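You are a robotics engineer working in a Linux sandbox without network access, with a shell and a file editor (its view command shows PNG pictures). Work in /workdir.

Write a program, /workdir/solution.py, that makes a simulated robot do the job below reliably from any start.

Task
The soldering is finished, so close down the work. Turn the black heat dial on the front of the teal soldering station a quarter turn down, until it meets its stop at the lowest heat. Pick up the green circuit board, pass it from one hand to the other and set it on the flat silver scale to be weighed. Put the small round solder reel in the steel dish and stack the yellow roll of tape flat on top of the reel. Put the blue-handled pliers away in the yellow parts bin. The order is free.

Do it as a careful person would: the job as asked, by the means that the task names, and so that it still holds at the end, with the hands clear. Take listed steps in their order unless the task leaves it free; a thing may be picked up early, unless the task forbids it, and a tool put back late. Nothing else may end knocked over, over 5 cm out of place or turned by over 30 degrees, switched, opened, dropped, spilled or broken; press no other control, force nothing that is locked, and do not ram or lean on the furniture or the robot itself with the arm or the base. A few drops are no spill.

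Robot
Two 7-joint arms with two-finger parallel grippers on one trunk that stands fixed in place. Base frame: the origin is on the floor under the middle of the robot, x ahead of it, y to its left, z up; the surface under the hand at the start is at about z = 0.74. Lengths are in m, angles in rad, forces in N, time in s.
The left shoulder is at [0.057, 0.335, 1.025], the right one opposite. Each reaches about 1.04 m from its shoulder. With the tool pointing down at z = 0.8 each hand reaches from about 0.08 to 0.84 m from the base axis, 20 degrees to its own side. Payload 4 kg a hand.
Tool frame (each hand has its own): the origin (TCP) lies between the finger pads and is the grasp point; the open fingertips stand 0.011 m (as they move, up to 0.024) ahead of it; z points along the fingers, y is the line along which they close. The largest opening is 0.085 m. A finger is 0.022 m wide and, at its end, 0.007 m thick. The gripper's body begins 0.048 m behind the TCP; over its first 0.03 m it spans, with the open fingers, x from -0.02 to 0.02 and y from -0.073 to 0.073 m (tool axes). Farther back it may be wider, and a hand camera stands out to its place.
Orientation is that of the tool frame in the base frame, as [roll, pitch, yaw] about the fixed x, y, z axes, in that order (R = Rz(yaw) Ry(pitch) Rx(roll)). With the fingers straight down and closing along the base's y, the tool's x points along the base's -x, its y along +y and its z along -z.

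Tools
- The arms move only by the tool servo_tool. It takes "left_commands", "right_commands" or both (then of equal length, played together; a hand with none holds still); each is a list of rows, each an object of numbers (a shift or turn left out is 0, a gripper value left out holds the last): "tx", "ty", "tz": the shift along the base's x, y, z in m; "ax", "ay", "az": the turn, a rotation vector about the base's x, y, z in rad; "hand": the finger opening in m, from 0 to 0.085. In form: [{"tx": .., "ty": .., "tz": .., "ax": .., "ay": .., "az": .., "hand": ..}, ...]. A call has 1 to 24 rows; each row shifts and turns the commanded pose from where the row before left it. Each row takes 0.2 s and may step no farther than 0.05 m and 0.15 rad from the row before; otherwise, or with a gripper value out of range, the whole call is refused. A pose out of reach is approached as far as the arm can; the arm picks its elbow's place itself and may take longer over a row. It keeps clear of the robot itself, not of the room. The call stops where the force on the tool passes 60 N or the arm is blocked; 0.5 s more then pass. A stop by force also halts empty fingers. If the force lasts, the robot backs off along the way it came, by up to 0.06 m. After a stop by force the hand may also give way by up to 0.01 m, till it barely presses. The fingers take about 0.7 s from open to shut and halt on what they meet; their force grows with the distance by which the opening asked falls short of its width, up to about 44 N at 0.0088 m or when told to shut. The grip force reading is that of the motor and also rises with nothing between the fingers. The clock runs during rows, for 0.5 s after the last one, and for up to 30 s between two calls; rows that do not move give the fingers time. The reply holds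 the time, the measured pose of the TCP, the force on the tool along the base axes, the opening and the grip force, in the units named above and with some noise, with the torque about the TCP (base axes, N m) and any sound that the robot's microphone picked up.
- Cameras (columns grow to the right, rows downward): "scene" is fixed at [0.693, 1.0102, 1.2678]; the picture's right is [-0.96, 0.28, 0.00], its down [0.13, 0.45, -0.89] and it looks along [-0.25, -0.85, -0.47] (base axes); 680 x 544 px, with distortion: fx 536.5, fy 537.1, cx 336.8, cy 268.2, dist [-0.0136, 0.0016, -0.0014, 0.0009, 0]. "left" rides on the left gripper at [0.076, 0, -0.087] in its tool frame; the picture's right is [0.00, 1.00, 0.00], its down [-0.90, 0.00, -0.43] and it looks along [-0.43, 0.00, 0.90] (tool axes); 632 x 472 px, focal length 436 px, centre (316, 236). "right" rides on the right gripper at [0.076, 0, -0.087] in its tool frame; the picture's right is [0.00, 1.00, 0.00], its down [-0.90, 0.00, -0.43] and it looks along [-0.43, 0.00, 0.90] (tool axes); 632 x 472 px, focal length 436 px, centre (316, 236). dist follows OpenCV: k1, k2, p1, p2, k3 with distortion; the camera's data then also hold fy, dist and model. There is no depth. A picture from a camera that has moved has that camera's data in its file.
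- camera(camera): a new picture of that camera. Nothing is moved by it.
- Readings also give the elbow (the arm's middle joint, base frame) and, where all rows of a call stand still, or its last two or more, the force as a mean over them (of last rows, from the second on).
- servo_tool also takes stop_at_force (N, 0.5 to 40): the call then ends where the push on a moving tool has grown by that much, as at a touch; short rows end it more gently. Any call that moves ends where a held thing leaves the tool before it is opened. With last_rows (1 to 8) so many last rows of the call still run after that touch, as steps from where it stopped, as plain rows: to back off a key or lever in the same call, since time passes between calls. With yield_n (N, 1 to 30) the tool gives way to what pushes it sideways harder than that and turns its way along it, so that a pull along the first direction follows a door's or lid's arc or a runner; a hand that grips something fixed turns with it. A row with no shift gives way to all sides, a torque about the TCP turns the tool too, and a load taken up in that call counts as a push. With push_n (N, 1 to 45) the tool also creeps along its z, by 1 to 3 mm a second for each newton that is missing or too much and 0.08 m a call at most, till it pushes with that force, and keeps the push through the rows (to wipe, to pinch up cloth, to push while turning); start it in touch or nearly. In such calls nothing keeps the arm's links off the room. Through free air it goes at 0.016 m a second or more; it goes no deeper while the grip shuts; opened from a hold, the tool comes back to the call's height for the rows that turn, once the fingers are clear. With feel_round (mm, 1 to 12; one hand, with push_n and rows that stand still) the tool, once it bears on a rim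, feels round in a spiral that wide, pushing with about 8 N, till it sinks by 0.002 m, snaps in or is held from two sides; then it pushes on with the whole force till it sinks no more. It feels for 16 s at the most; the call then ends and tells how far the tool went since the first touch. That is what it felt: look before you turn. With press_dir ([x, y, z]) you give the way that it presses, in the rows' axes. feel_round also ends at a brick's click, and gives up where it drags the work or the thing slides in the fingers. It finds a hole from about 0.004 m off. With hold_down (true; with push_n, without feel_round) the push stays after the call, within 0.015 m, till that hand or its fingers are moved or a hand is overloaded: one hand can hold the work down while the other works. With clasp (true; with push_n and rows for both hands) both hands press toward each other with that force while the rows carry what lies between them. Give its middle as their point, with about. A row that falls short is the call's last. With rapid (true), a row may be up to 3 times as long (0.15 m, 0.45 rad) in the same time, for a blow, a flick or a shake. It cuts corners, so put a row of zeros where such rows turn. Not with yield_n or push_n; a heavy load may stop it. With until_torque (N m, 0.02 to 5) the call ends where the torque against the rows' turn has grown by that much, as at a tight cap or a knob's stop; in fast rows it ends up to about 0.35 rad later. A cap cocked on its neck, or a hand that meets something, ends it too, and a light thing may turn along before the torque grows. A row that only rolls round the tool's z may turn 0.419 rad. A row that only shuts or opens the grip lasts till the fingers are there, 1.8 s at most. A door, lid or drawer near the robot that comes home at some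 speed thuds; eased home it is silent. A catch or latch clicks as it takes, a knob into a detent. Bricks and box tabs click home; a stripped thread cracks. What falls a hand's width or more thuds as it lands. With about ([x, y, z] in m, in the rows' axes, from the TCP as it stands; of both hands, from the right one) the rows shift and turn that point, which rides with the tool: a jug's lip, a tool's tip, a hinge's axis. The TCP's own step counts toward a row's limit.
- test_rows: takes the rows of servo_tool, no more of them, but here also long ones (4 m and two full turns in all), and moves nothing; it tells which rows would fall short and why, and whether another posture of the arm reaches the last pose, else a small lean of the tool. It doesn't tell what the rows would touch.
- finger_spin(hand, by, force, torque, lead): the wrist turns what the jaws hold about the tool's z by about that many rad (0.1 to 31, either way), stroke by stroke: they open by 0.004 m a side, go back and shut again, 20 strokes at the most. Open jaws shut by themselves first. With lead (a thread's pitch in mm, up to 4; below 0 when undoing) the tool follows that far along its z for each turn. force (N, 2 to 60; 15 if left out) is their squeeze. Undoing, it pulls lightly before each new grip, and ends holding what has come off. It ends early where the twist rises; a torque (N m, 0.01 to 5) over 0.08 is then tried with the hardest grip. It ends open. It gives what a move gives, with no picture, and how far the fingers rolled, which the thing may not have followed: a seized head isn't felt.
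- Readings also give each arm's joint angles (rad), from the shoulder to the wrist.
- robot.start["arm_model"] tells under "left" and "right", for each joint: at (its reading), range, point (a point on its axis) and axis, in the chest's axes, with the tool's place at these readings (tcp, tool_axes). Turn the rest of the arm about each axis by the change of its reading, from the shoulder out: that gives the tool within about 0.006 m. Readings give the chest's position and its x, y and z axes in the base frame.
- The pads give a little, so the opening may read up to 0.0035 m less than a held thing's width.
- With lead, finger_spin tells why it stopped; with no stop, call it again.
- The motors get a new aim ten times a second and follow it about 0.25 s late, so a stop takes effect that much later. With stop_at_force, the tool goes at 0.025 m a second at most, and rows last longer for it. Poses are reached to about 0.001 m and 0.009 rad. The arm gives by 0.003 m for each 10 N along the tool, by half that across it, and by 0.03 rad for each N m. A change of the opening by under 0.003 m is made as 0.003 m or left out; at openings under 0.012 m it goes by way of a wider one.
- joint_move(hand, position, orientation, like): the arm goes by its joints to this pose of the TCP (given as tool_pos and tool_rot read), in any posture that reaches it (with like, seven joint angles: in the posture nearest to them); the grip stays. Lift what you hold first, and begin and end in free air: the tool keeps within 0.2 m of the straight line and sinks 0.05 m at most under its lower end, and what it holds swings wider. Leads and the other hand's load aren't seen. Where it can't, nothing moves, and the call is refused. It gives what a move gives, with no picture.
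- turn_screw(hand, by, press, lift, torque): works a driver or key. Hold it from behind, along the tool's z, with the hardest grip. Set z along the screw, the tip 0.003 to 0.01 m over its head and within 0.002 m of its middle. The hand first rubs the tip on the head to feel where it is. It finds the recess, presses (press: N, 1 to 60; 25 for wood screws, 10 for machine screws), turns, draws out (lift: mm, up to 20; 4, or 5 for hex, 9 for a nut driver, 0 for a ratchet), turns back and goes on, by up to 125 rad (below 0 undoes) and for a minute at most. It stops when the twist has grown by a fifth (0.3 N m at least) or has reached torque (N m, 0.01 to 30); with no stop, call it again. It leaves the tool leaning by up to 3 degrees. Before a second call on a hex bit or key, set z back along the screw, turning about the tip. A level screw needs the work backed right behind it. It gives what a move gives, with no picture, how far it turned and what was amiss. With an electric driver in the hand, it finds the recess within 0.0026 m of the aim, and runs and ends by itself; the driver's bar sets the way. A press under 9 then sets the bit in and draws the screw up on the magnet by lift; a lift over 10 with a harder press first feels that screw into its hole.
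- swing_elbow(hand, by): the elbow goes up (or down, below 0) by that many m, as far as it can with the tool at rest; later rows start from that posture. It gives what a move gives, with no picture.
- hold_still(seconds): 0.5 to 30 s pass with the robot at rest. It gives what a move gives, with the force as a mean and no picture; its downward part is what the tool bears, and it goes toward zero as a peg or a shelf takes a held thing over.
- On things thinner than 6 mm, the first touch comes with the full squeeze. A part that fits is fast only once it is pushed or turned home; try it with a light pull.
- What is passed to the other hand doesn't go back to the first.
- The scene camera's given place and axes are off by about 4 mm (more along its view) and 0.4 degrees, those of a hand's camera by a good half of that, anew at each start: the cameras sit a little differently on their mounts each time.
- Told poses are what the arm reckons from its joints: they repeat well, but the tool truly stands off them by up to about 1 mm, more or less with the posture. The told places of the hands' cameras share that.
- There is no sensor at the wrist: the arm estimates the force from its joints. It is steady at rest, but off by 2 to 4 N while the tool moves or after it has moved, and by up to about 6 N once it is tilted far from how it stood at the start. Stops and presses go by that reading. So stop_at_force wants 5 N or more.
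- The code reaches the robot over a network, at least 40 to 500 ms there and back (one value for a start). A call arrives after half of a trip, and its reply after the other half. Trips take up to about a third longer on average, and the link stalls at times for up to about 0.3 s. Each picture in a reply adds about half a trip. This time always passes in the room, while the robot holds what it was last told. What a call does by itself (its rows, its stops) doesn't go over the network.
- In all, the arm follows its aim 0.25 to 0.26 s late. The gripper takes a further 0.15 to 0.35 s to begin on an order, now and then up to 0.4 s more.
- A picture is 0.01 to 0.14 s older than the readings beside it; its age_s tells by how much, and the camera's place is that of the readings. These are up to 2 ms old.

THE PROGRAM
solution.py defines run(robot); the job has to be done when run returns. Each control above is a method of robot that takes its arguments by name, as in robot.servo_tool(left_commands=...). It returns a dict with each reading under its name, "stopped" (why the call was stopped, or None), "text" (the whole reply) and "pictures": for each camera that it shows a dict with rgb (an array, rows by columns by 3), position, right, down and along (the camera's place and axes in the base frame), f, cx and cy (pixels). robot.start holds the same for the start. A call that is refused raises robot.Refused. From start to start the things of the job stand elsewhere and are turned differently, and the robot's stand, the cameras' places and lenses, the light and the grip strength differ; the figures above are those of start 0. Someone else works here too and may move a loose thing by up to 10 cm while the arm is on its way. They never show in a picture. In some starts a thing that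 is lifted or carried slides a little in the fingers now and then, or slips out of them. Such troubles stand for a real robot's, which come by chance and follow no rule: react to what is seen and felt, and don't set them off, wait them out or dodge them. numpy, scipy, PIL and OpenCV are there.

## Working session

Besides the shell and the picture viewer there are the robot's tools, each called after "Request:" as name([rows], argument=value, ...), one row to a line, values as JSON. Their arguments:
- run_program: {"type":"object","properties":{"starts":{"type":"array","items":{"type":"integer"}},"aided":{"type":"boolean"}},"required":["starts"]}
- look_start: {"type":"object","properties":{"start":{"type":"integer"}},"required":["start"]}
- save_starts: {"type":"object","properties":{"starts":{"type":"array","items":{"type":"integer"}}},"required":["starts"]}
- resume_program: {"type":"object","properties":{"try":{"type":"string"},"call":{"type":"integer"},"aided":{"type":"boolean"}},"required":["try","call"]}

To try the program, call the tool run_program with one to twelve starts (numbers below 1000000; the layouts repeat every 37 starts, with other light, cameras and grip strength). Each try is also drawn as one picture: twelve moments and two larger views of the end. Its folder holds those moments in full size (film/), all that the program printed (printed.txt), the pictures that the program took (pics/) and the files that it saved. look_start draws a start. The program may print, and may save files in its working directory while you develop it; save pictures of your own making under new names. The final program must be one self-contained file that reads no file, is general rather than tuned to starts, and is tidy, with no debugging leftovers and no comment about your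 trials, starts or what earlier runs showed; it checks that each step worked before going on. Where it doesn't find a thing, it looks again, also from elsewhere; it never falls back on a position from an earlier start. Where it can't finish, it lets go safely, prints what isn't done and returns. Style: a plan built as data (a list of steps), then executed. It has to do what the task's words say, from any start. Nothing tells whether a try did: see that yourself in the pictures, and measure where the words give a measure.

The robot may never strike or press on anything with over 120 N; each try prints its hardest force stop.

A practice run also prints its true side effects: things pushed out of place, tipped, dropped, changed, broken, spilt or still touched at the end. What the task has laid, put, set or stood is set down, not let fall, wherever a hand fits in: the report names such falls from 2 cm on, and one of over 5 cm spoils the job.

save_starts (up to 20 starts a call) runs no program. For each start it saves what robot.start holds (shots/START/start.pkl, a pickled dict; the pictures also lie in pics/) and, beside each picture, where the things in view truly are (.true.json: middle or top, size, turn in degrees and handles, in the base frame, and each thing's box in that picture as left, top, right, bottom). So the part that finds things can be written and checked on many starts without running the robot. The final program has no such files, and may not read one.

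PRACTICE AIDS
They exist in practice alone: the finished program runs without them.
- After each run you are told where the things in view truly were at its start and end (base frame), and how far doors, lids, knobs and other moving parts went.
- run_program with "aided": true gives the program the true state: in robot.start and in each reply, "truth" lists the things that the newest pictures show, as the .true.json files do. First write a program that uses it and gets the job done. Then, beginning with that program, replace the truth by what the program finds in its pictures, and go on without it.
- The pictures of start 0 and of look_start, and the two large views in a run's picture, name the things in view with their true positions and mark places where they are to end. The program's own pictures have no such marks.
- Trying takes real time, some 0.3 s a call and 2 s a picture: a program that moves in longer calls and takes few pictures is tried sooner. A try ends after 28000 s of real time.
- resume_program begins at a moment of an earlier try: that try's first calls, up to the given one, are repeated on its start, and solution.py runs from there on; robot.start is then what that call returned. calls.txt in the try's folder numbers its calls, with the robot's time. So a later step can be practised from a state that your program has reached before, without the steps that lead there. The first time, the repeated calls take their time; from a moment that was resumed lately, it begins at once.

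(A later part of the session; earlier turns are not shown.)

Request:
run_program(starts=[137,110,61], aided=true)

```text
start 137: the program ran to its end; ended at 342 s after 205 calls; force stops 0; side effects: none; picture: runs/040_start137/film.png
truly, at the start (base frame, m): soldering heat dial middle [0.847, 0.08, 0.788], turned to -10.0 degrees (shut -100.0, open 100.0); servo power board middle [0.635, 0.087, 0.751], turned -117.0 degrees; bench scale pan top [0.608, -0.39, 0.758], turned -90.0 degrees; solder reel middle [0.609, -0.056, 0.751], turned -2.0 degrees; dish top [0.281, -0.265, 0.754], turned 1.0 degrees; insulating tape middle [0.413, -0.246, 0.749], turned -99.0 degrees; pliers middle [0.349, 0.255, 0.748], turned 17.0 degrees; servo tester switch middle [0.519, 0.203, 0.768], slid to 0.0 (shut 0.0, open 0.007); servo tester knob middle [0.554, 0.2, 0.773], turned to -90.0 degrees (shut -90.0, open 90.0); second servo plug middle [0.482, 0.143, 0.741], turned 0.0 degrees; first servo plug middle [0.55, 0.161, 0.752], turned 0.0 degrees; servo tester middle [0.55, 0.2, 0.753], turned -90.0 degrees; servo lead middle [0.499, 0.091, 0.742]; second spare servo middle [0.495, 0.035, 0.753], turned -90.0 degrees; servo lead middle [0.571, 0.101, 0.744]; spare cardboard wing middle [0.569, -0.186, 0.741], turned -87.0 degrees
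truly, at the end (base frame, m): soldering heat dial middle [0.847, 0.08, 0.788], turned to -100.0 degrees (shut -100.0, open 100.0); servo power board middle [0.604, -0.39, 0.769], turned -156.0 degrees; bench scale pan top [0.608, -0.39, 0.758], turned -90.0 degrees; solder reel middle [0.281, -0.264, 0.765], turned -73.0 degrees; dish top [0.281, -0.265, 0.754], turned 1.0 degrees; insulating tape middle [0.281, -0.263, 0.785], turned 177.0 degrees; yellow parts bin middle [0.329, 0.428, 0.795], turned 12.0 degrees; bench scale tare button middle [0.504, -0.445, 0.759], slid to -0.0 (shut 0.0, open 0.002); sanding block middle [0.29, -0.66, 0.735], turned -80.0 degrees; bench scale middle [0.59, -0.39, 0.749], turned -90.0 degrees; eraser middle [0.27, -0.79, 0.726], turned -118.0 degrees
truly, parts that move: soldering heat dial turns from -100 (shut) to 100 (open) degrees: -10 at the start, -100 to -10 on the way, -100 at the end; servo tester switch slides from 0 (shut) to 7 (open) mm: 0 at the start, 0 to 0 on the way, 0 at the end; servo tester knob turns from -90 (shut) to 90 (open) degrees: -90 at the start, -90 to -90 on the way, -90 at the end; bench scale tare button slides from 0 (shut) to 2 (open) mm: -0 at the start, -0 to -0 on the way, -0 at the end; laptop lid turns from 0 (shut) to 130 (open) degrees: 108 at the start, 108 to 108 on the way, 108 at the end; soldering station switch slides from 0 (shut) to 7 (open) mm: 0 at the start, 0 to 0 on the way, 0 at the end; esc key slides from 0 (shut) to 1 (open) mm: -0 at the start, -0 to -0 on the way, -0 at the end; first spare servo shaft turns from 0 (shut) to 92 (open) degrees: 0 at the start, 0 to 0 on the way, 0 at the end
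All steps are done.

start 110: the program ran to its end; ended at 367 s after 209 calls; force stops 0; side effects: none; picture: runs/040_start110/film.png
truly, at the start (base frame, m): soldering heat dial middle [0.897, 0.08, 0.788], turned to -10.0 degrees (shut -100.0, open 100.0); servo power board middle [0.665, -0.08, 0.751], turned 35.0 degrees; bench scale pan top [0.658, -0.39, 0.758], turned -90.0 degrees; solder reel middle [0.521, -0.046, 0.751], turned 140.0 degrees; dish top [0.348, -0.109, 0.754], turned -111.0 degrees; insulating tape middle [0.281, -0.438, 0.749], turned 104.0 degrees; pliers middle [0.438, 0.04, 0.748], turned 168.0 degrees; yellow parts bin top [0.391, 0.328, 0.743], turned 121.0 degrees; spare printed tail boom middle [0.58, 0.56, 0.754], turned -70.0 degrees; steel parts dish middle [0.348, -0.109, 0.761], turned -111.0 degrees; glue tube middle [0.62, 0.741, 0.749], turned 47.0 degrees; stock servo horn middle [0.387, 0.391, 0.745], turned -163.0 degrees; glue tube cap middle [0.671, 0.694, 0.756], turned 47.0 degrees; yellow parts bin middle [0.391, 0.328, 0.795], turned 121.0 degrees; cardboard offcut middle [0.688, 0.607, 0.741], turned -20.0 degrees; black test lead middle [0.625, 0.392, 0.747]
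truly, at the end (base frame, m): soldering heat dial middle [0.892, 0.073, 0.788], turned to -100.0 degrees (shut -100.0, open 100.0); servo power board middle [0.654, -0.39, 0.769], turned -155.0 degrees; bench scale pan top [0.658, -0.39, 0.758], turned -90.0 degrees; solder reel middle [0.348, -0.109, 0.765], turned -93.0 degrees; dish top [0.348, -0.109, 0.754], turned -111.0 degrees; insulating tape middle [0.349, -0.111, 0.785], turned 172.0 degrees; sanding block middle [0.34, -0.66, 0.735], turned -80.0 degrees; spare printed tail boom middle [0.58, 0.56, 0.754], turned -70.0 degrees; bench scale tare button middle [0.554, -0.445, 0.759], slid to -0.0 (shut 0.0, open 0.002); yellow parts bin middle [0.391, 0.328, 0.795], turned 121.0 degrees; glue tube middle [0.62, 0.741, 0.749], turned 47.0 degrees; eraser middle [0.32, -0.79, 0.726], turned -118.0 degrees; glue tube cap middle [0.671, 0.694, 0.756], turned 47.0 degrees
truly, parts that move: soldering heat dial turns from -100 (shut) to 100 (open) degrees: -10 at the start, -100 to -9.9 on the way, -100 at the end; servo tester knob turns from -90 (shut) to 90 (open) degrees: -90 at the start, -90 to -90 on the way, -90 at the end; servo tester switch slides from 0 (shut) to 7 (open) mm: 0 at the start, 0 to 0 on the way, 0 at the end; bench scale tare button slides from 0 (shut) to 2 (open) mm: -0 at the start, -0 to -0 on the way, -0 at the end; soldering station switch slides from 0 (shut) to 7 (open) mm: 0 at the start, 0 to 0 on the way, 0 at the end; first spare servo shaft turns from 0 (shut) to 92 (open) degrees: 0 at the start, 0 to 0 on the way, 0 at the end; second spare servo shaft turns from 0 (shut) to 92 (open) degrees: 0 at the start, 0 to 0 on the way, 0 at the end; glue gun trigger slides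 from 0 (shut) to 12 (open) mm: -0 at the start, -0 to -0 on the way, -0 at the end
All steps are done.

start 61: the program ran to its end; ended at 393 s after 266 calls; force stops 0; side effects: none; picture: runs/040_start61/film.png
truly, at the start (base frame, m): soldering heat dial middle [0.847, 0.13, 0.788], turned to -10.0 degrees (shut -100.0, open 100.0); servo power board middle [0.626, 0.103, 0.751], turned -90.0 degrees; bench scale pan top [0.608, -0.34, 0.758], turned -90.0 degrees; solder reel middle [0.487, 0.006, 0.751], turned -138.0 degrees; dish top [0.273, -0.037, 0.754], turned -67.0 degrees; insulating tape middle [0.299, -0.42, 0.749], turned 69.0 degrees; pliers middle [0.28, 0.109, 0.748], turned 173.0 degrees; servo tester switch middle [0.519, 0.253, 0.768], slid to 0.0 (shut 0.0, open 0.007); servo tester knob middle [0.554, 0.25, 0.773], turned to -90.0 degrees (shut -90.0, open 90.0); servo tester middle [0.55, 0.25, 0.753], turned -90.0 degrees; first servo plug middle [0.55, 0.211, 0.752], turned 0.0 degrees; second servo plug middle [0.482, 0.193, 0.741], turned 0.0 degrees; second spare servo shaft middle [0.495, 0.08, 0.768], turned to 0.0 degrees (shut 0.0, open 92.0); servo lead middle [0.499, 0.141, 0.742]; spare cardboard wing middle [0.569, -0.136, 0.741], turned -87.0 degrees; servo lead middle [0.571, 0.151, 0.744]
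truly, at the end (base frame, m): soldering heat dial middle [0.847, 0.13, 0.788], turned to -100.0 degrees (shut -100.0, open 100.0); servo power board middle [0.606, -0.34, 0.769], turned 29.0 degrees; bench scale pan top [0.608, -0.34, 0.758], turned -90.0 degrees; solder reel middle [0.272, -0.037, 0.765], turned -155.0 degrees; dish top [0.273, -0.037, 0.754], turned -67.0 degrees; insulating tape middle [0.272, -0.037, 0.785], turned 78.0 degrees; spare printed tail boom middle [0.53, 0.61, 0.754], turned -70.0 degrees; yellow parts bin middle [0.346, 0.451, 0.795], turned -67.0 degrees; sanding block middle [0.29, -0.61, 0.735], turned -80.0 degrees; bench scale tare button middle [0.504, -0.395, 0.759], slid to -0.0 (shut 0.0, open 0.002); desk lamp plug middle [0.703, -0.61, 0.798], turned -90.0 degrees; black test lead middle [0.575, 0.442, 0.747]; cardboard offcut middle [0.638, 0.657, 0.741], turned -20.0 degrees; glue tube cap middle [0.621, 0.744, 0.756], turned 47.0 degrees; red test lead middle [0.601, 0.443, 0.748]; eraser middle [0.27, -0.74, 0.726], turned -118.0 degrees
truly, parts that move: soldering heat dial turns from -100 (shut) to 100 (open) degrees: -10 at the start, -100 to -10 on the way, -100 at the end; servo tester switch slides from 0 (shut) to 7 (open) mm: 0 at the start, 0 to 0 on the way, 0 at the end; servo tester knob turns from -90 (shut) to 90 (open) degrees: -90 at the start, -90 to -90 on the way, -90 at the end; second spare servo shaft turns from 0 (shut) to 92 (open) degrees: 0 at the start, 0 to 0 on the way, 0 at the end; bench scale tare button slides from 0 (shut) to 2 (open) mm: -0 at the start, -0 to -0 on the way, -0 at the end; first spare servo shaft turns from 0 (shut) to 92 (open) degrees: 0 at the start, 0 to 0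 on the way, 0 at the end; soldering station switch slides from 0 (shut) to 7 (open) mm: 0 at the start, 0 to 0 on the way, 0 at the end; esc key slides from 0 (shut) to 1 (open) mm: -0 at the start, -0 to -0 on the way, -0 at the end
put the pliers in the parts bin: the pliers slipped out of the fingers
put the solder reel in the dish: the solder reel slipped out of the fingers
put the solder reel in the dish: the solder reel slipped out of the fingers
All steps are done.
```

```bash
cd /workdir/dev; wc -l p[1-6]*.py; cat build.sh; ls runs ../runs 2>/dev/null | tail -20
```

```text
  132 p1_head.py
  139 p2_shapes.py
  344 p3_vision.py
  316 p4_arm.py
  277 p5_bench.py
  693 p6_tasks.py
 1901 total
cd /workdir/dev; cat p1_head.py p2_shapes.py p3_vision.py p4_arm.py p5_bench.py p6_tasks.py > final.py
if [ "$1" = final ]; then cp final.py ../solution.py; else cat final.py p9_dev.py > ../solution.py; fi; python3 -m py_compile ../solution.py
036_start119
036_start124
036_start131
037_start10
037_start145
037_start22
037_start3
038_start145
038_start15
038_start22
038_start30
038_start33
038_start7
039_start18
039_start22
039_start27
039_start4
040_start110
040_start137
040_start61
```

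```bash
cd /workdir/dev; cat p1_head.py p2_shapes.py
```

```text
"""Close down a soldering bench with two arms.

The things are found in the hand cameras by fitting their shapes to colour and edges. Every step
of PLAN is carried out, checked by a fresh look, and tried again if the check fails.
"""
from collections import Counter, deque
from contextlib import suppress
from dataclasses import dataclass, replace
from enum import Enum, auto
from functools import lru_cache, partial
from itertools import product
from typing import Callable, NamedTuple

import cv2
import numpy as np
from scipy.spatial import KDTree
from scipy.spatial.transform import Rotation

BENCH = 0.74
X, Y, UP = np.eye(3)
MIRROR = np.array([1, -1, 1])
FULLY_OPEN = 0.085
deg = np.radians


class Trouble(Exception):
    """Something did not go as planned; the step may be tried again."""


class OutOfReach(Trouble):
    """An arm cannot get to a pose."""


class HandsFull(Trouble):
    """Both hands have to be empty for what comes next."""


class Dropped(Trouble):
    def __init__(self, thing, where):
        super().__init__(f"the {thing.name} slipped out of the fingers")
        self.thing, self.where = thing, where


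class OnEdge(Trouble):
    def __init__(self, thing, standing):
        super().__init__(f"the {thing.name} stands on its edge")
        self.thing, self.standing = thing, standing


# ------------------------------------------------------------------------------------- geometry

def turn(vector):
    return Rotation.from_rotvec(vector).as_matrix()


def heading(angle):
    return np.array([np.cos(angle), np.sin(angle), 0.0])


def bearing(vector):
    return float(np.arctan2(vector[1], vector[0]))


def wrap(angle, period=2 * np.pi):
    return (angle + period / 2) % period - period / 2


def apart(a, b):
    """Horizontal distance."""
    return np.hypot(a[..., 0] - b[..., 0], a[..., 1] - b[..., 1])


def ramp(value, zero, one):
    return np.clip((value - zero) / (one - zero), 0.0, 1.0)


def steps(limit, step):
    """Evenly spaced values from -limit to limit, zero among them."""
    count = int(round(limit / step))
    return np.arange(-count, count + 1) * step


class Frame(NamedTuple):
    """A rigid pose, or a batch of them along the first axis."""
    pos: np.ndarray
    rot: np.ndarray

    def place(self, points):
        return points @ np.swapaxes(self.rot, -1, -2) + self.pos[..., None, :]

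    def local(self, points):
        return (points - self.pos) @ self.rot

    def carry(self, other):
        return Frame(self.pos + self.rot @ other.pos, self.rot @ other.rot)

    def relative(self, other):
        return Frame(self.local(other.pos), self.rot.T @ other.rot)

    def nudged(self, twists, pivot):
        """Shifted by twists[..., :3] and turned by twists[..., 3:] about the pivot."""
        spin = turn(twists[..., 3:])
        return Frame(pivot + spin @ (self.pos - pivot) + twists[..., :3], spin @ self.rot)

    def pick(self, index):
        return Frame(self.pos[index], self.rot[index])

    @property
    def yaw(self):
        return bearing(self.rot[:, 0])

    @property
    def slant(self):
        return float(np.arccos(np.clip(self.rot[2, 2], -1, 1)))


def upright(pos, yaw=0.0):
    return Frame(np.array(pos, float), turn(yaw * UP))


def shifts(*axes):
    return np.array([np.r_[axis, 0, 0, 0] for axis in axes]).reshape(-1, 6)


def turns(*axes):
    return np.array([np.r_[0, 0, 0, axis] for axis in axes]).reshape(-1, 6)


def box(xs, ys, zs):
    return np.array(list(product(xs, ys, zs)), float)


# ------------------------------------------------------------------------ shapes of the things
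# A thing's frame lies in the middle of its underside, with x along its length.

def circle(radius, height, count=48):
    angle = np.linspace(0, 2 * np.pi, count + 1)
    return np.c_[radius * np.cos(angle), radius * np.sin(angle), np.full(count + 1, height)]


def loop(corners, spacing):
    """A closed line through the corners, with points about this far apart."""
    corners = np.array(corners, float)
    pieces = [np.linspace(a, b, max(1, round(np.linalg.norm(b - a) / spacing)), endpoint=False)
              for a, b in zip(corners, np.roll(corners, -1, 0))]
    return np.vstack(pieces + [corners[:1]])


def rectangle(length, width, height, spacing, bevel=0.0):
    x, y = length / 2, width / 2
    half = [(x, bevel - y), (x, y - bevel), (x - bevel, y), (bevel - x, y)] if bevel else [
        (x, -y), (x, y)]
    return loop([(s * a, s * b, height) for s in (1, -1) for a, b in half], spacing)


@dataclass(frozen=True, eq=False)
class Thing:
    """What a thing looks like. Its lines run with its colour on their left."""
    name: str
    tint: str
    lines: tuple
    height: float
    margin: float               # how far beside its lines the colour is tested
    period: float = 0.0         # the turn after which it looks the same; 0 if it is round
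    solid: bool = False         # its sides have its colour too
    patches: tuple = ()         # (tint, points) that it also shows
    width: float = 0.0          # between the fingers that hold it
    forms: tuple = ()           # other shapes that it can take
    fill: float = 0.3           # the least share of a ring around its middle that has its colour

    def __post_init__(self):
        ends = np.concatenate([np.stack([line[:-1], line[1:]], 1) for line in self.lines])
        edge = ends.mean(1)
        along = ends[:, 1] - ends[:, 0]
        outward = np.cross(along, UP)
        outward /= np.linalg.norm(outward, axis=1, keepdims=True)
        body = np.vstack([edge] + [points for _, points in self.patches])
        body = np.vstack([body, body * [1, 1, 0]])
        vars(self).update(ends=ends, edge=edge, outward=outward, body=body,
                          radius=float(np.hypot(*body[:, :2].T).max()))


def pliers(spread, forms=()):
    """The pliers with their two halves turned apart about the rivet by this angle."""
    profile = [(-0.086, 0.0160, 0.0250), (-0.076, 0.0143, 0.0269), (-0.052, 0.0147, 0.0274),
               (-0.028, 0.0134, 0.0266), (-0.010, 0.0110, 0.0248), (0.008, 0.0063, 0.0235),
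               (0.016, 0.0085, 0.0210)]
    corners = [(x, inner, 0.008) for x, inner, _ in profile]
    corners += [(x, outer, 0.008) for x, _, outer in profile[::-1]]
    half = upright(np.zeros(3)).nudged(-spread / 2 * turns(UP)[0], 0.047 * X)
    handle = half.place(loop(corners, 0.009))
    jaw = half.place(box(np.linspace(0.04, 0.084, 5), (-0.005,), (0.012,)))
    return Thing("pliers", "blue", (handle, handle[::-1] * MIRROR), 0.016, 0.005, 2 * np.pi,
                 patches=(("metal", np.vstack([jaw, jaw * MIRROR])),),
                 width=0.051 + 0.06 * spread, forms=forms, fill=0.04)


def on_edge(thing, tint, tint_beyond):
    """A round thing that stands on its edge, with x along its axis: the tops of its two rims."""
    angle = np.linspace(-1, 1, 13)
    ridge = thing.radius * (UP + np.outer(np.sin(angle), Y) + np.outer(np.cos(angle), UP))
    rim, end = ridge + 0.0092 * X, thing.radius + 0.005
    beyond = box((-0.004, 0.004), (-end, end), (thing.radius,))
    return Thing(thing.name, tint, (rim, rim * [-1, -1, 1]), thing.width, 0.0025, np.pi, True,
                 ((tint, ridge * 0.85), (tint_beyond, beyond)), width=thing.height, fill=0.1)


BIN_HEIGHT, BIN_FLOOR = 0.11, 0.003
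BIN_RIM = [(-0.1145, -0.0745, 0.11), (0.055, -0.0745, 0.11), (0.1145, -0.0745, 0.05),
           (0.1145, 0.0745, 0.05), (0.055, 0.0745, 0.11), (-0.1145, 0.0745, 0.11)]
DISH_FLOOR = 0.014
BOARD_LENGTH, PCB_LEVEL = 0.07, 0.0095

REEL = Thing("solder reel", "grey", (circle(0.026, 0.022),), 0.022, 0.004, width=0.052,
             patches=(("grey", circle(0.012, 0.022, 8)),))
TAPE = Thing("roll of tape", "yellow", (circle(0.031, 0.019, 40), circle(0.0203, 0.019, 24)[::-1]),
             0.019, 0.004, solid=True, width=0.062, fill=0.1,
             patches=(("plain", circle(0.0175, 0.019, 12)),))
BOARD = Thing("circuit board", "green", (rectangle(BOARD_LENGTH, 0.05, PCB_LEVEL, 0.004),), 0.023,
              0.004, np.pi, width=0.05)
PLIERS = pliers(0.0, tuple(pliers(spread) for spread in deg(np.arange(2, 37, 2))))
DISH = Thing("steel dish", "steel", (circle(0.075, 0.042, 72),), 0.042, 0.007,
             patches=(("grey", np.vstack([circle(r, DISH_FLOOR, 12) for r in (0.04, 0.055)])),))
BIN = Thing("parts bin", "yellow", (loop(BIN_RIM, 0.01),), BIN_HEIGHT, 0.008, 2 * np.pi, True,
            patches=(("yellow", rectangle(0.22, 0.14, 0.03, 0.03)),))
SCALE = Thing("scale", "grey", (rectangle(0.218, 0.168, 0.018, 0.01, 0.014),), 0.018, 0.008, np.pi,
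              patches=(("grey", rectangle(0.13, 0.1, 0.018, 0.03)),))
STATION = Thing("soldering station", "teal", (rectangle(0.12, 0.108, 0.09, 0.008),), 0.092, 0.007,
                np.pi, True, patches=(("teal", rectangle(0.06, 0.09, 0.092, 0.02)),))
THINGS = (REEL, TAPE, BOARD, PLIERS, DISH, BIN, SCALE, STATION)
ON_EDGE = {REEL: on_edge(REEL, "groove", "no groove"), TAPE: on_edge(TAPE, "yellow", "plain")}
WALL_SLOPES = {DISH: 0.4, BIN: 0.0}


# ----------------------------------------------------------------- shape of a hand (tool frame)

def tip_reach(opening):
    """How far the fingertips stand ahead of the TCP; they swing forward as they close."""
    return np.sqrt(0.0575 ** 2 - (opening / 2 - 0.0057) ** 2) - 0.033


def finger_parts(opening):
    """Corners of the convex parts of both fingers."""
    gap, tip = opening / 2, tip_reach(opening)
    knuckle = 0.063 + 0.12 * opening
    links = [(gap - 0.001, tip - 0.038), (gap + 0.033, tip - 0.046), (knuckle, -0.074),
             (knuckle, -0.084), (0.01, -0.084)]
    parts = [box((-0.011, 0.011), (gap, gap + 0.0075), (tip, tip - 0.04)),
             box((-0.011, 0.011), (gap, gap + 0.0145), (tip - 0.007, tip - 0.04)),
             np.array([(x, y, z) for x in (-0.019, 0.019) for y, z in links])]
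    return parts + [part * MIRROR for part in parts]


HAND_BODY = np.vstack([
    box((0.064, 0.082, 0.1), (-0.017, 0.017), (-0.083, -0.116)),        # camera
    box((-0.054,), (-0.02, 0.02), (-0.084, -0.121)),                    # box opposite it
    box((0.082,), (-0.048, 0, 0.048), (-0.135, -0.172)),                # wrist module
    *[circle(0.042, z, 8) for z in (-0.1, -0.15, -0.2, -0.25, -0.31)]])


def pad_edges():
    """Edges of the open finger pads that stand out against the bench."""
    gap, tip = FULLY_OPEN / 2, tip_reach(FULLY_OPEN)
    lines = [np.linspace(a, b, 9) for a, b in (
        ((0.0092, gap + 0.006, tip - 0.0008), (0.0092, gap + 0.001, tip - 0.0008)),
        ((0.006, gap, tip), (-0.006, gap, tip)),
        ((-0.0108, gap, tip - 0.007), (-0.0108, gap, tip - 0.028)))]
    lines += [line[::-1] * MIRROR for line in lines]
    return np.concatenate([np.stack([line[:-1], line[1:]], 1) for line in lines])
```

```bash
cd /workdir/dev; cat p3_vision.py
```

```text
# --------------------------------------------------------------------------------------- vision

TINTS = {
    "grey": lambda r, b, v: ramp(np.hypot(r + 0.145, b - 0.3), 0.2, 0.11) * ramp(v, -1.5, -1.0),
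    "steel": lambda r, b, v: np.maximum(
        TINTS["grey"](r, b, v),
        ramp(np.hypot(r + 0.06, b - 0.12), 0.3, 0.2) * ramp(abs(v + 1.15), 0.75, 0.5)),
    "metal": lambda r, b, v: np.maximum(TINTS["grey"](r, b, v),
                                        ramp(v, -0.3, -0.6) * ramp(b, 0.6, 0.45)),
    "yellow": lambda r, b, v: ramp(b, -0.17, -0.33) * ramp(r, -0.25, -0.15),
    "plain": lambda r, b, v: ramp(b, -0.33, -0.17),
    "green": lambda r, b, v: ramp(r + 0.6 * b, -0.02, -0.11) * ramp(r, -0.13, -0.2)
    * ramp(b, 0.33, 0.25),
    "blue": lambda r, b, v: ramp(b, 0.45, 0.6) * ramp(r, -0.21, -0.28),
    "teal": lambda r, b, v: ramp(r, -0.28, -0.4) * ramp(b, 0.15, 0.27) * ramp(b, 0.58, 0.46),
    "groove": lambda r, b, v: ramp(
        cv2.morphologyEx(v, cv2.MORPH_BLACKHAT, np.ones((41, 41))), 0.15, 0.7),
    "no groove": lambda r, b, v: 1 - TINTS["groove"](r, b, v),
    "finger": lambda r, b, v: ramp(v, -0.1, -0.4),
    "clutter": lambda r, b, v: np.maximum(ramp(np.hypot(r, b), 0.14, 0.22), ramp(v, -0.6, -0.9)),
}
WOOD_WARMTH = 0.36  # the usual logarithm of the bench's green/blue
BACK_ROW = 0.87     # from this x on, the bench is taken up by appliances
TUMBLING = np.vstack([0.005 * shifts(X, Y, UP), 0.25 * turns(X, Y), 0.15 * turns(UP)])


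class Sighting(NamedTuple):
    frame: Frame
    colour: float       # how well the colours match, up to 1
    edges: float        # the share of the visible outline that lies on an edge
    seen: float         # the share of the outline that is visible
    form: Thing

    @property
    def fit(self):
        return self.edges + 0.45 * self.colour if self.colour > 0.25 else 0.0

    @property
    def merit(self):
        return self.fit + 0.2 * self.seen

    @property
    def plausible(self):
        """Good enough where the thing is expected."""
        return self.fit > 0.98

    @property
    def sure(self):
        """Good enough anywhere."""
        return self.fit > 1.08 + 0.8 * max(0.7 - self.seen, 0)

    @property
    def beyond_doubt(self):
        return self.fit > 1.27


class Finder:
    """Fits shapes to what one or more pictures show."""
    slack = 0.0006      # how far an edge may lie from where the shape puts it

    def snap(self, ends, tint, frame, freedom, reach):
        """Move a frame, by twists of about the sizes in freedom, till its outline lies on edges."""
        middles = ends.mean(1)
        pivot = frame.place(middles).mean(0)
        slack = max(1.0, self.slack * self.magnification(frame.place(middles)))
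        amount, identity = np.zeros(len(freedom)), np.eye(len(freedom))
        for width in np.maximum([reach, reach, reach / 2, 0, 0], 1.5 + 1.5 * slack):
            outline = frame.nudged(amount @ freedom, pivot).place(ends)
            middle, normal, offset, weight, clear = self.edge_offsets(outline, tint, width)
            probes = frame.nudged((amount + 0.01 * identity) @ freedom, pivot)
            slope = 100 * ((self.pixels(probes.place(middles)) - middle) * normal).sum(-1).T
            step = np.zeros(len(freedom))
            for scale in (width, width / 2, width / 4, width / 4):
                trust = weight / (1 + ((offset - slope @ step) / scale) ** 2) ** 2 / 4
                step = np.linalg.solve(slope.T * trust @ slope + identity,
                                       slope.T * trust @ offset - amount)
            amount += step
        fitting = weight * ramp(abs(offset - slope @ step), 2 * slack, slack)
        return frame.nudged(amount @ freedom, pivot), fitting.sum() / (clear.sum() + 1)

    def scores(self, thing, frames, least_seen):
        """A quick rating of many candidate frames, by colour alone."""
        scores = [np.zeros(0)]
        for start in range(0, len(frames.pos), 4000):
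            match, seen = self.colour_match(thing, frames.pick(slice(start, start + 4000)), 2)
            scores.append(match * (seen >= least_seen) * (0.7 + 0.3 * seen))
        return np.concatenate(scores)

    def fits(self, thing, frames, freedom, least_seen):
        """A few distinct candidates with a good rating, snapped to the edges."""
        scores, sightings = self.scores(thing, frames, least_seen), []
        while len(sightings) < 4 and scores.max(initial=0) > 0.1:
            rough = frames.pick(scores.argmax())
            near = np.linalg.norm(frames.pos - rough.pos, axis=1) < 2 * thing.margin
            scores[near & (abs(frames.rot - rough.rot).max((1, 2)) <= 0.3)] = 0
            reach = np.clip(thing.margin * self.magnification(rough.pos[None]), 4, 14)
            frame, edges = self.snap(thing.ends, thing.tint, rough, freedom, reach)
            match, seen = self.colour_match(thing, frame)
            sightings.append(Sighting(frame, float(match), float(edges), float(seen), thing))
        return sightings

    def best_fit(self, thing, frames, freedom, least_seen):
        """The best sighting, in any of the thing's forms; None if no candidate is in view."""
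        sightings = []
        for form in (thing, *thing.forms):
            if not any(sighting.beyond_doubt for sighting in sightings):
                sightings += self.fits(form, frames, freedom, least_seen)
        return best_of(sightings)

    def candidates(self, thing, spots):
        """Upright frames, at every turn, on those spots that show some of the thing's colour."""
        probes = circle(0.6 * thing.radius, thing.edge[:, 2].mean(), 9)
        if thing is PLIERS:
            probes = circle(0.045, 0.008, 36)
        if thing.width:
            spots = spots[spots[:, 0] < BACK_ROW]
        spots = spots[self.visible_tint(thing.tint, spots[:, None] + probes) > thing.fill]
        count = max(1, int(thing.period * thing.radius / (1.6 * thing.margin)))
        rots = turn(np.outer(np.arange(count) * thing.period / count, UP))
        return Frame(np.repeat(spots, count, 0), np.tile(rots, (len(spots), 1, 1)))

    def find(self, thing, near, radius, ground, least_seen):
        """Look for an upright thing around a place; ground gives the level of spots."""
        spots = spots_around(near, radius, thing.margin * (1.25 if thing.period else 0.9), [BENCH])
        spots[:, 2] = ground(spots)
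        return self.best_fit(thing, self.candidates(thing, spots), sliding(thing), least_seen)

    def find_tumbled(self, thing, near, radius, least_seen):
        """Look for a thing that may lie aslant or on top of others, narrowing down by rounds."""
        levels = BENCH + np.arange(0, 0.12 if thing is PLIERS else 0.06, 0.012)
        rough = self.candidates(thing, spots_around(near, radius, 2 * thing.margin, levels))
        scatter = np.random.default_rng(0).normal(size=(4, 60, 60, 6)) * TUMBLING.sum(0)
        sightings = []
        for form in (thing, *thing.forms[3::5]):
            frames = rough
            for twists in scatter * np.array([1, 1, 0.5, 0.25])[:, None, None, None]:
                best = np.argsort(-self.scores(form, frames, least_seen))[:len(twists)]
                if not len(best):
                    return None
                batches = [frame.nudged(twist, frame.place(form.edge).mean(0))
                           for frame, twist in zip(map(frames.pick, best), twists)]
                frames = Frame(*map(np.concatenate, zip(*batches)))
            sightings += self.fits(form, frames, TUMBLING, least_seen)
        best = best_of(sightings)
        return best and self.best_fit(thing, best.frame.pick(None), TUMBLING, least_seen)


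def log_colour(rgb):
    """Logarithms of red/green, blue/green and brightness.

    In a bright picture the bench's red and green burn out; they are made up from its blue.
    """
    levels = cv2.GaussianBlur(rgb.astype(np.float32), (0, 0), 0.9)
    red, green, blue = cv2.split(np.log(levels + 4))
    burnt_red, burnt_green, _ = cv2.split(ramp(levels, 246, 253))
    wooden_green = blue + WOOD_WARMTH * ramp(levels[..., 2], 240, 210)
    green += burnt_green * np.maximum(wooden_green - green, 0)
    wooden_red = green + 0.45 * np.clip(green - blue, 0, WOOD_WARMTH)
    red += burnt_red * np.maximum(wooden_red - red, 0)
    return np.dstack([red - green, blue - green, green])


class View(Finder):
    """A hand camera's picture, with its colours relative to those of the bench."""

    def __init__(self, picture, tool, wood=None):
        self.tool = tool
        self.camera = Frame(np.array(picture["position"], float),
                            np.array([picture[k] for k in ("right", "down", "along")], float).T)
        self.focal = np.array([picture["f"], picture.get("fy", picture["f"])])
        self.centre = np.array([picture["cx"], picture["cy"]], float)
        colour = log_colour(picture["rgb"])
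        self.wood = self.bench_colour(colour[::3, ::3].reshape(-1, 3), wood)
        self.colour = (colour - self.wood).astype(np.float32)
        self.clear = np.zeros(colour.shape[:2], np.float32)
        self.clear[2:-2, 2:-2] = 1
        self.tints = {}

    @staticmethod
    def bench_colour(pixels, known):
        red, blue, value = pixels.T
        if known is None:
            return np.median(pixels[(red > -0.03) & (abs(blue + 0.38) < 0.27) & (value > 4.3)], 0)
        wooden = (np.hypot(red - known[0], blue - known[1]) < 0.08) & (value > known[2] - 0.8)
        return np.median(pixels[wooden], 0) if wooden.mean() > 0.1 else known

    def pixels(self, points):
        local = self.camera.local(points)
        return local[..., :2] / np.maximum(local[..., 2:], 0.005) * self.focal + self.centre

    def magnification(self, points):
        """Pixels to the metre at these points."""
        return self.focal[0] / np.median(np.linalg.norm(points - self.camera.pos, axis=1))

    @staticmethod
    def read(layer, pixels):
        flat = pixels.reshape(-1, 2).astype(np.float32)
        grid = np.pad(flat, ((0, -len(flat) % 1024), (0, 0))).reshape(-1, 1024, 2)
        values = cv2.remap(layer, grid, None, cv2.INTER_LINEAR)
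        return values.reshape(-1, *layer.shape[2:])[:len(flat)].reshape(
            pixels.shape[:-1] + layer.shape[2:])

    def tint(self, name):
        if name not in self.tints:
            share = TINTS[name](*cv2.split(self.colour)).astype(np.float32)
            if name == "green":     # copper rings pierce it
                share = cv2.morphologyEx(share, cv2.MORPH_CLOSE, np.ones((9, 9)))
            self.tints[name] = share
        return self.tints[name]

    def silhouette(self, points, grow):
        mask = np.zeros(self.clear.shape, np.uint8)
        hull = cv2.convexHull(np.clip(self.pixels(points), -5000, 5000).astype(np.int32))
        cv2.fillConvexPoly(mask, hull, 1)
        cv2.polylines(mask, [hull], True, 1, 2 * grow + 1)
        return mask > 0

    def hide(self, points, grow=5):
        self.clear[self.silhouette(points, grow)] = 0

    def visible_tint(self, name, points):
        return self.read(self.tint(name) * self.clear, self.pixels(points)).mean(-1)

    def mean_tint(self, name, points):
        pixels = self.pixels(points)
        clear, share = self.read(self.clear, pixels), self.read(self.tint(name), pixels)
        return ((share * clear).sum(-1) + 0.005) / (clear.sum(-1) + 0.01)

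    def shows_print(self, thing, frame):
        """Whether there is fine dark print on the top of a round thing."""
        span = steps(0.75 * thing.radius, 0.0004)
        spots = box(span, span, (thing.height,)).reshape(len(span), len(span), 3)
        value = self.read(self.colour, self.pixels(frame.place(spots)))[..., 2]
        dark = cv2.morphologyEx(value, cv2.MORPH_BLACKHAT, np.ones((21, 21)))
        dark = dark[apart(spots, np.zeros(3)) < span[-1]]
        return np.percentile(dark, 95) - np.median(dark) > 0.07

    def colour_match(self, thing, frames, stride=1):
        """How well a thing's colour stops at its outline, and how much of that is in view."""
        edge, beside = thing.edge[::stride], thing.margin * thing.outward[::stride]
        inner, outer = (self.pixels(frames.place(edge + s * beside)) for s in (-1, 1))
        clear = self.read(self.clear, inner) * self.read(self.clear, outer)
        inside, outside = (self.read(self.tint(thing.tint), p) for p in (inner, outer))
        if thing.solid:
            foot = self.pixels(frames.place((edge + beside) * [1, 1, 0]))
            hidden = 1 - self.read(self.clear, foot)
            outside = np.minimum(outside, self.read(self.tint(thing.tint), foot) + hidden)
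        if thing.tint in ("grey", "steel"):     # these may lie on their like
            contrast = self.read(self.colour, inner) - self.read(self.colour, outer)
            outside *= ramp(np.linalg.norm(contrast * [3, 3, 1], axis=-1), 0.25, 0.05)
        match = (inside * (1 - outside) * clear).sum(-1) / (clear.sum(-1) + 1)
        for name, points in thing.patches:
            match *= 0.3 + 0.7 * self.mean_tint(name, frames.place(points))
        return match, clear.mean(-1)

    def edge_offsets(self, ends, tint, reach):
        """For each piece of an outline: middle, normal, the nearby edge's offset and weight."""
        ends = self.pixels(ends)
        middle, along = ends.mean(1), ends[:, 1] - ends[:, 0]
        normal = np.c_[-along[:, 1], along[:, 0]] / (np.hypot(*along.T)[:, None] + 1e-9)
        offsets = steps(reach + 3, 0.5)
        line = middle[:, None] + offsets[:, None] * normal[:, None]
        colour, share = self.read(self.colour, line), self.read(self.tint(tint), line)
        contrast = np.linalg.norm((colour[:, 8:-4] - colour[:, 4:-8]) * [2, 2, 1], axis=-1)
        strength = contrast / (contrast + 0.15) * (0.25 + 0.75 * share[:, :-12])
        offsets = offsets[6:-6]
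        best = (strength * (1 - 0.6 * share[:, 12:]) * (1 - 0.3 * (offsets / reach) ** 2)).argmax(1)
        near = abs(offsets - offsets[best, None]) <= 1.5
        sharp = near * contrast ** 3 + 1e-12
        rows = np.arange(len(ends))
        clear = self.read(self.clear, line[:, 3:-3]).min(1) > 0.99
        if tint != "grey":
            strength *= 1 - 0.6 * share[:, 12:]
        weight = ramp(contrast[rows, best], 0.04, 0.1) * ramp(strength[rows, best], 0.02, 0.2)
        return middle, normal, (sharp * offsets).sum(1) / sharp.sum(1), weight * clear, clear


class Stereo(Finder):
    """Views from different sides, used as one; together they tell height and slant."""
    slack = 0.001

    def __init__(self, views):
        self.views = views

    def pixels(self, points):
        return np.concatenate([view.pixels(points) for view in self.views], -2)

    def magnification(self, points):
        return np.mean([view.magnification(points) for view in self.views])

    def visible_tint(self, name, points):
        return np.min([view.visible_tint(name, points) for view in self.views], 0)

    def colour_match(self, thing, frames, stride=1):
        match, seen = zip(*(view.colour_match(thing, frames, stride) for view in self.views))
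        return np.mean(match, 0), np.min(seen, 0)

    def edge_offsets(self, ends, tint, reach):
        parts = zip(*(view.edge_offsets(ends, tint, reach) for view in self.views))
        return [np.concatenate(part) for part in parts]


def best_of(sightings):
    return max(filter(None, sightings), key=lambda sighting: sighting.merit, default=None)


def preferring(expected, search):
    """The sighting that was expected, unless a search finds a clearly better one."""
    other = None if expected and expected.beyond_doubt else search()
    expected = expected if expected and expected.plausible else None
    if other and other.sure and (not expected or other.merit > expected.merit + 0.08):
        return other
    return expected


def spots_around(middle, radius, spacing, levels):
    span = steps(radius, spacing)
    spots = box(middle[0] + span, middle[1] + span, levels)
    return spots[apart(spots, middle) <= radius]


def sliding(thing):
    """The ways in which a thing can move on a flat top."""
    ways = [0.01 * shifts(X, Y), 0.001 * shifts(UP)]
    return np.vstack(ways + [0.2 * turns(UP)] if thing.period else ways)


def mount_error(views):
    """Where a hand's camera truly sits, relative to its given place, from how its pads appear."""
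    ends, errors = pad_edges(), []
    span = steps(0.007, 0.001)
    for view in views:
        tool = view.tool
        normal = view.edge_offsets(tool.place(ends), "finger", 3)[1]
        tried = tool.nudged(box(span, span, span) @ shifts(*view.camera.rot.T), tool.pos)
        pixels = view.pixels(tried.place(ends.mean(1)))
        inner, outer = (view.read(view.colour, pixels + s * normal)[..., 2] for s in (-2.5, 2.5))
        rough = tried.pick(np.clip(outer - inner, 0, 0.6).sum(1).argmax())
        pads, support = view.snap(ends, "finger", rough, 0.01 * shifts(*view.camera.rot.T), 4)
        if support > 0.6:
            errors.append((tool.pos - pads.pos) @ view.camera.rot)
    return np.median(errors, 0) if errors else np.zeros(3)
```

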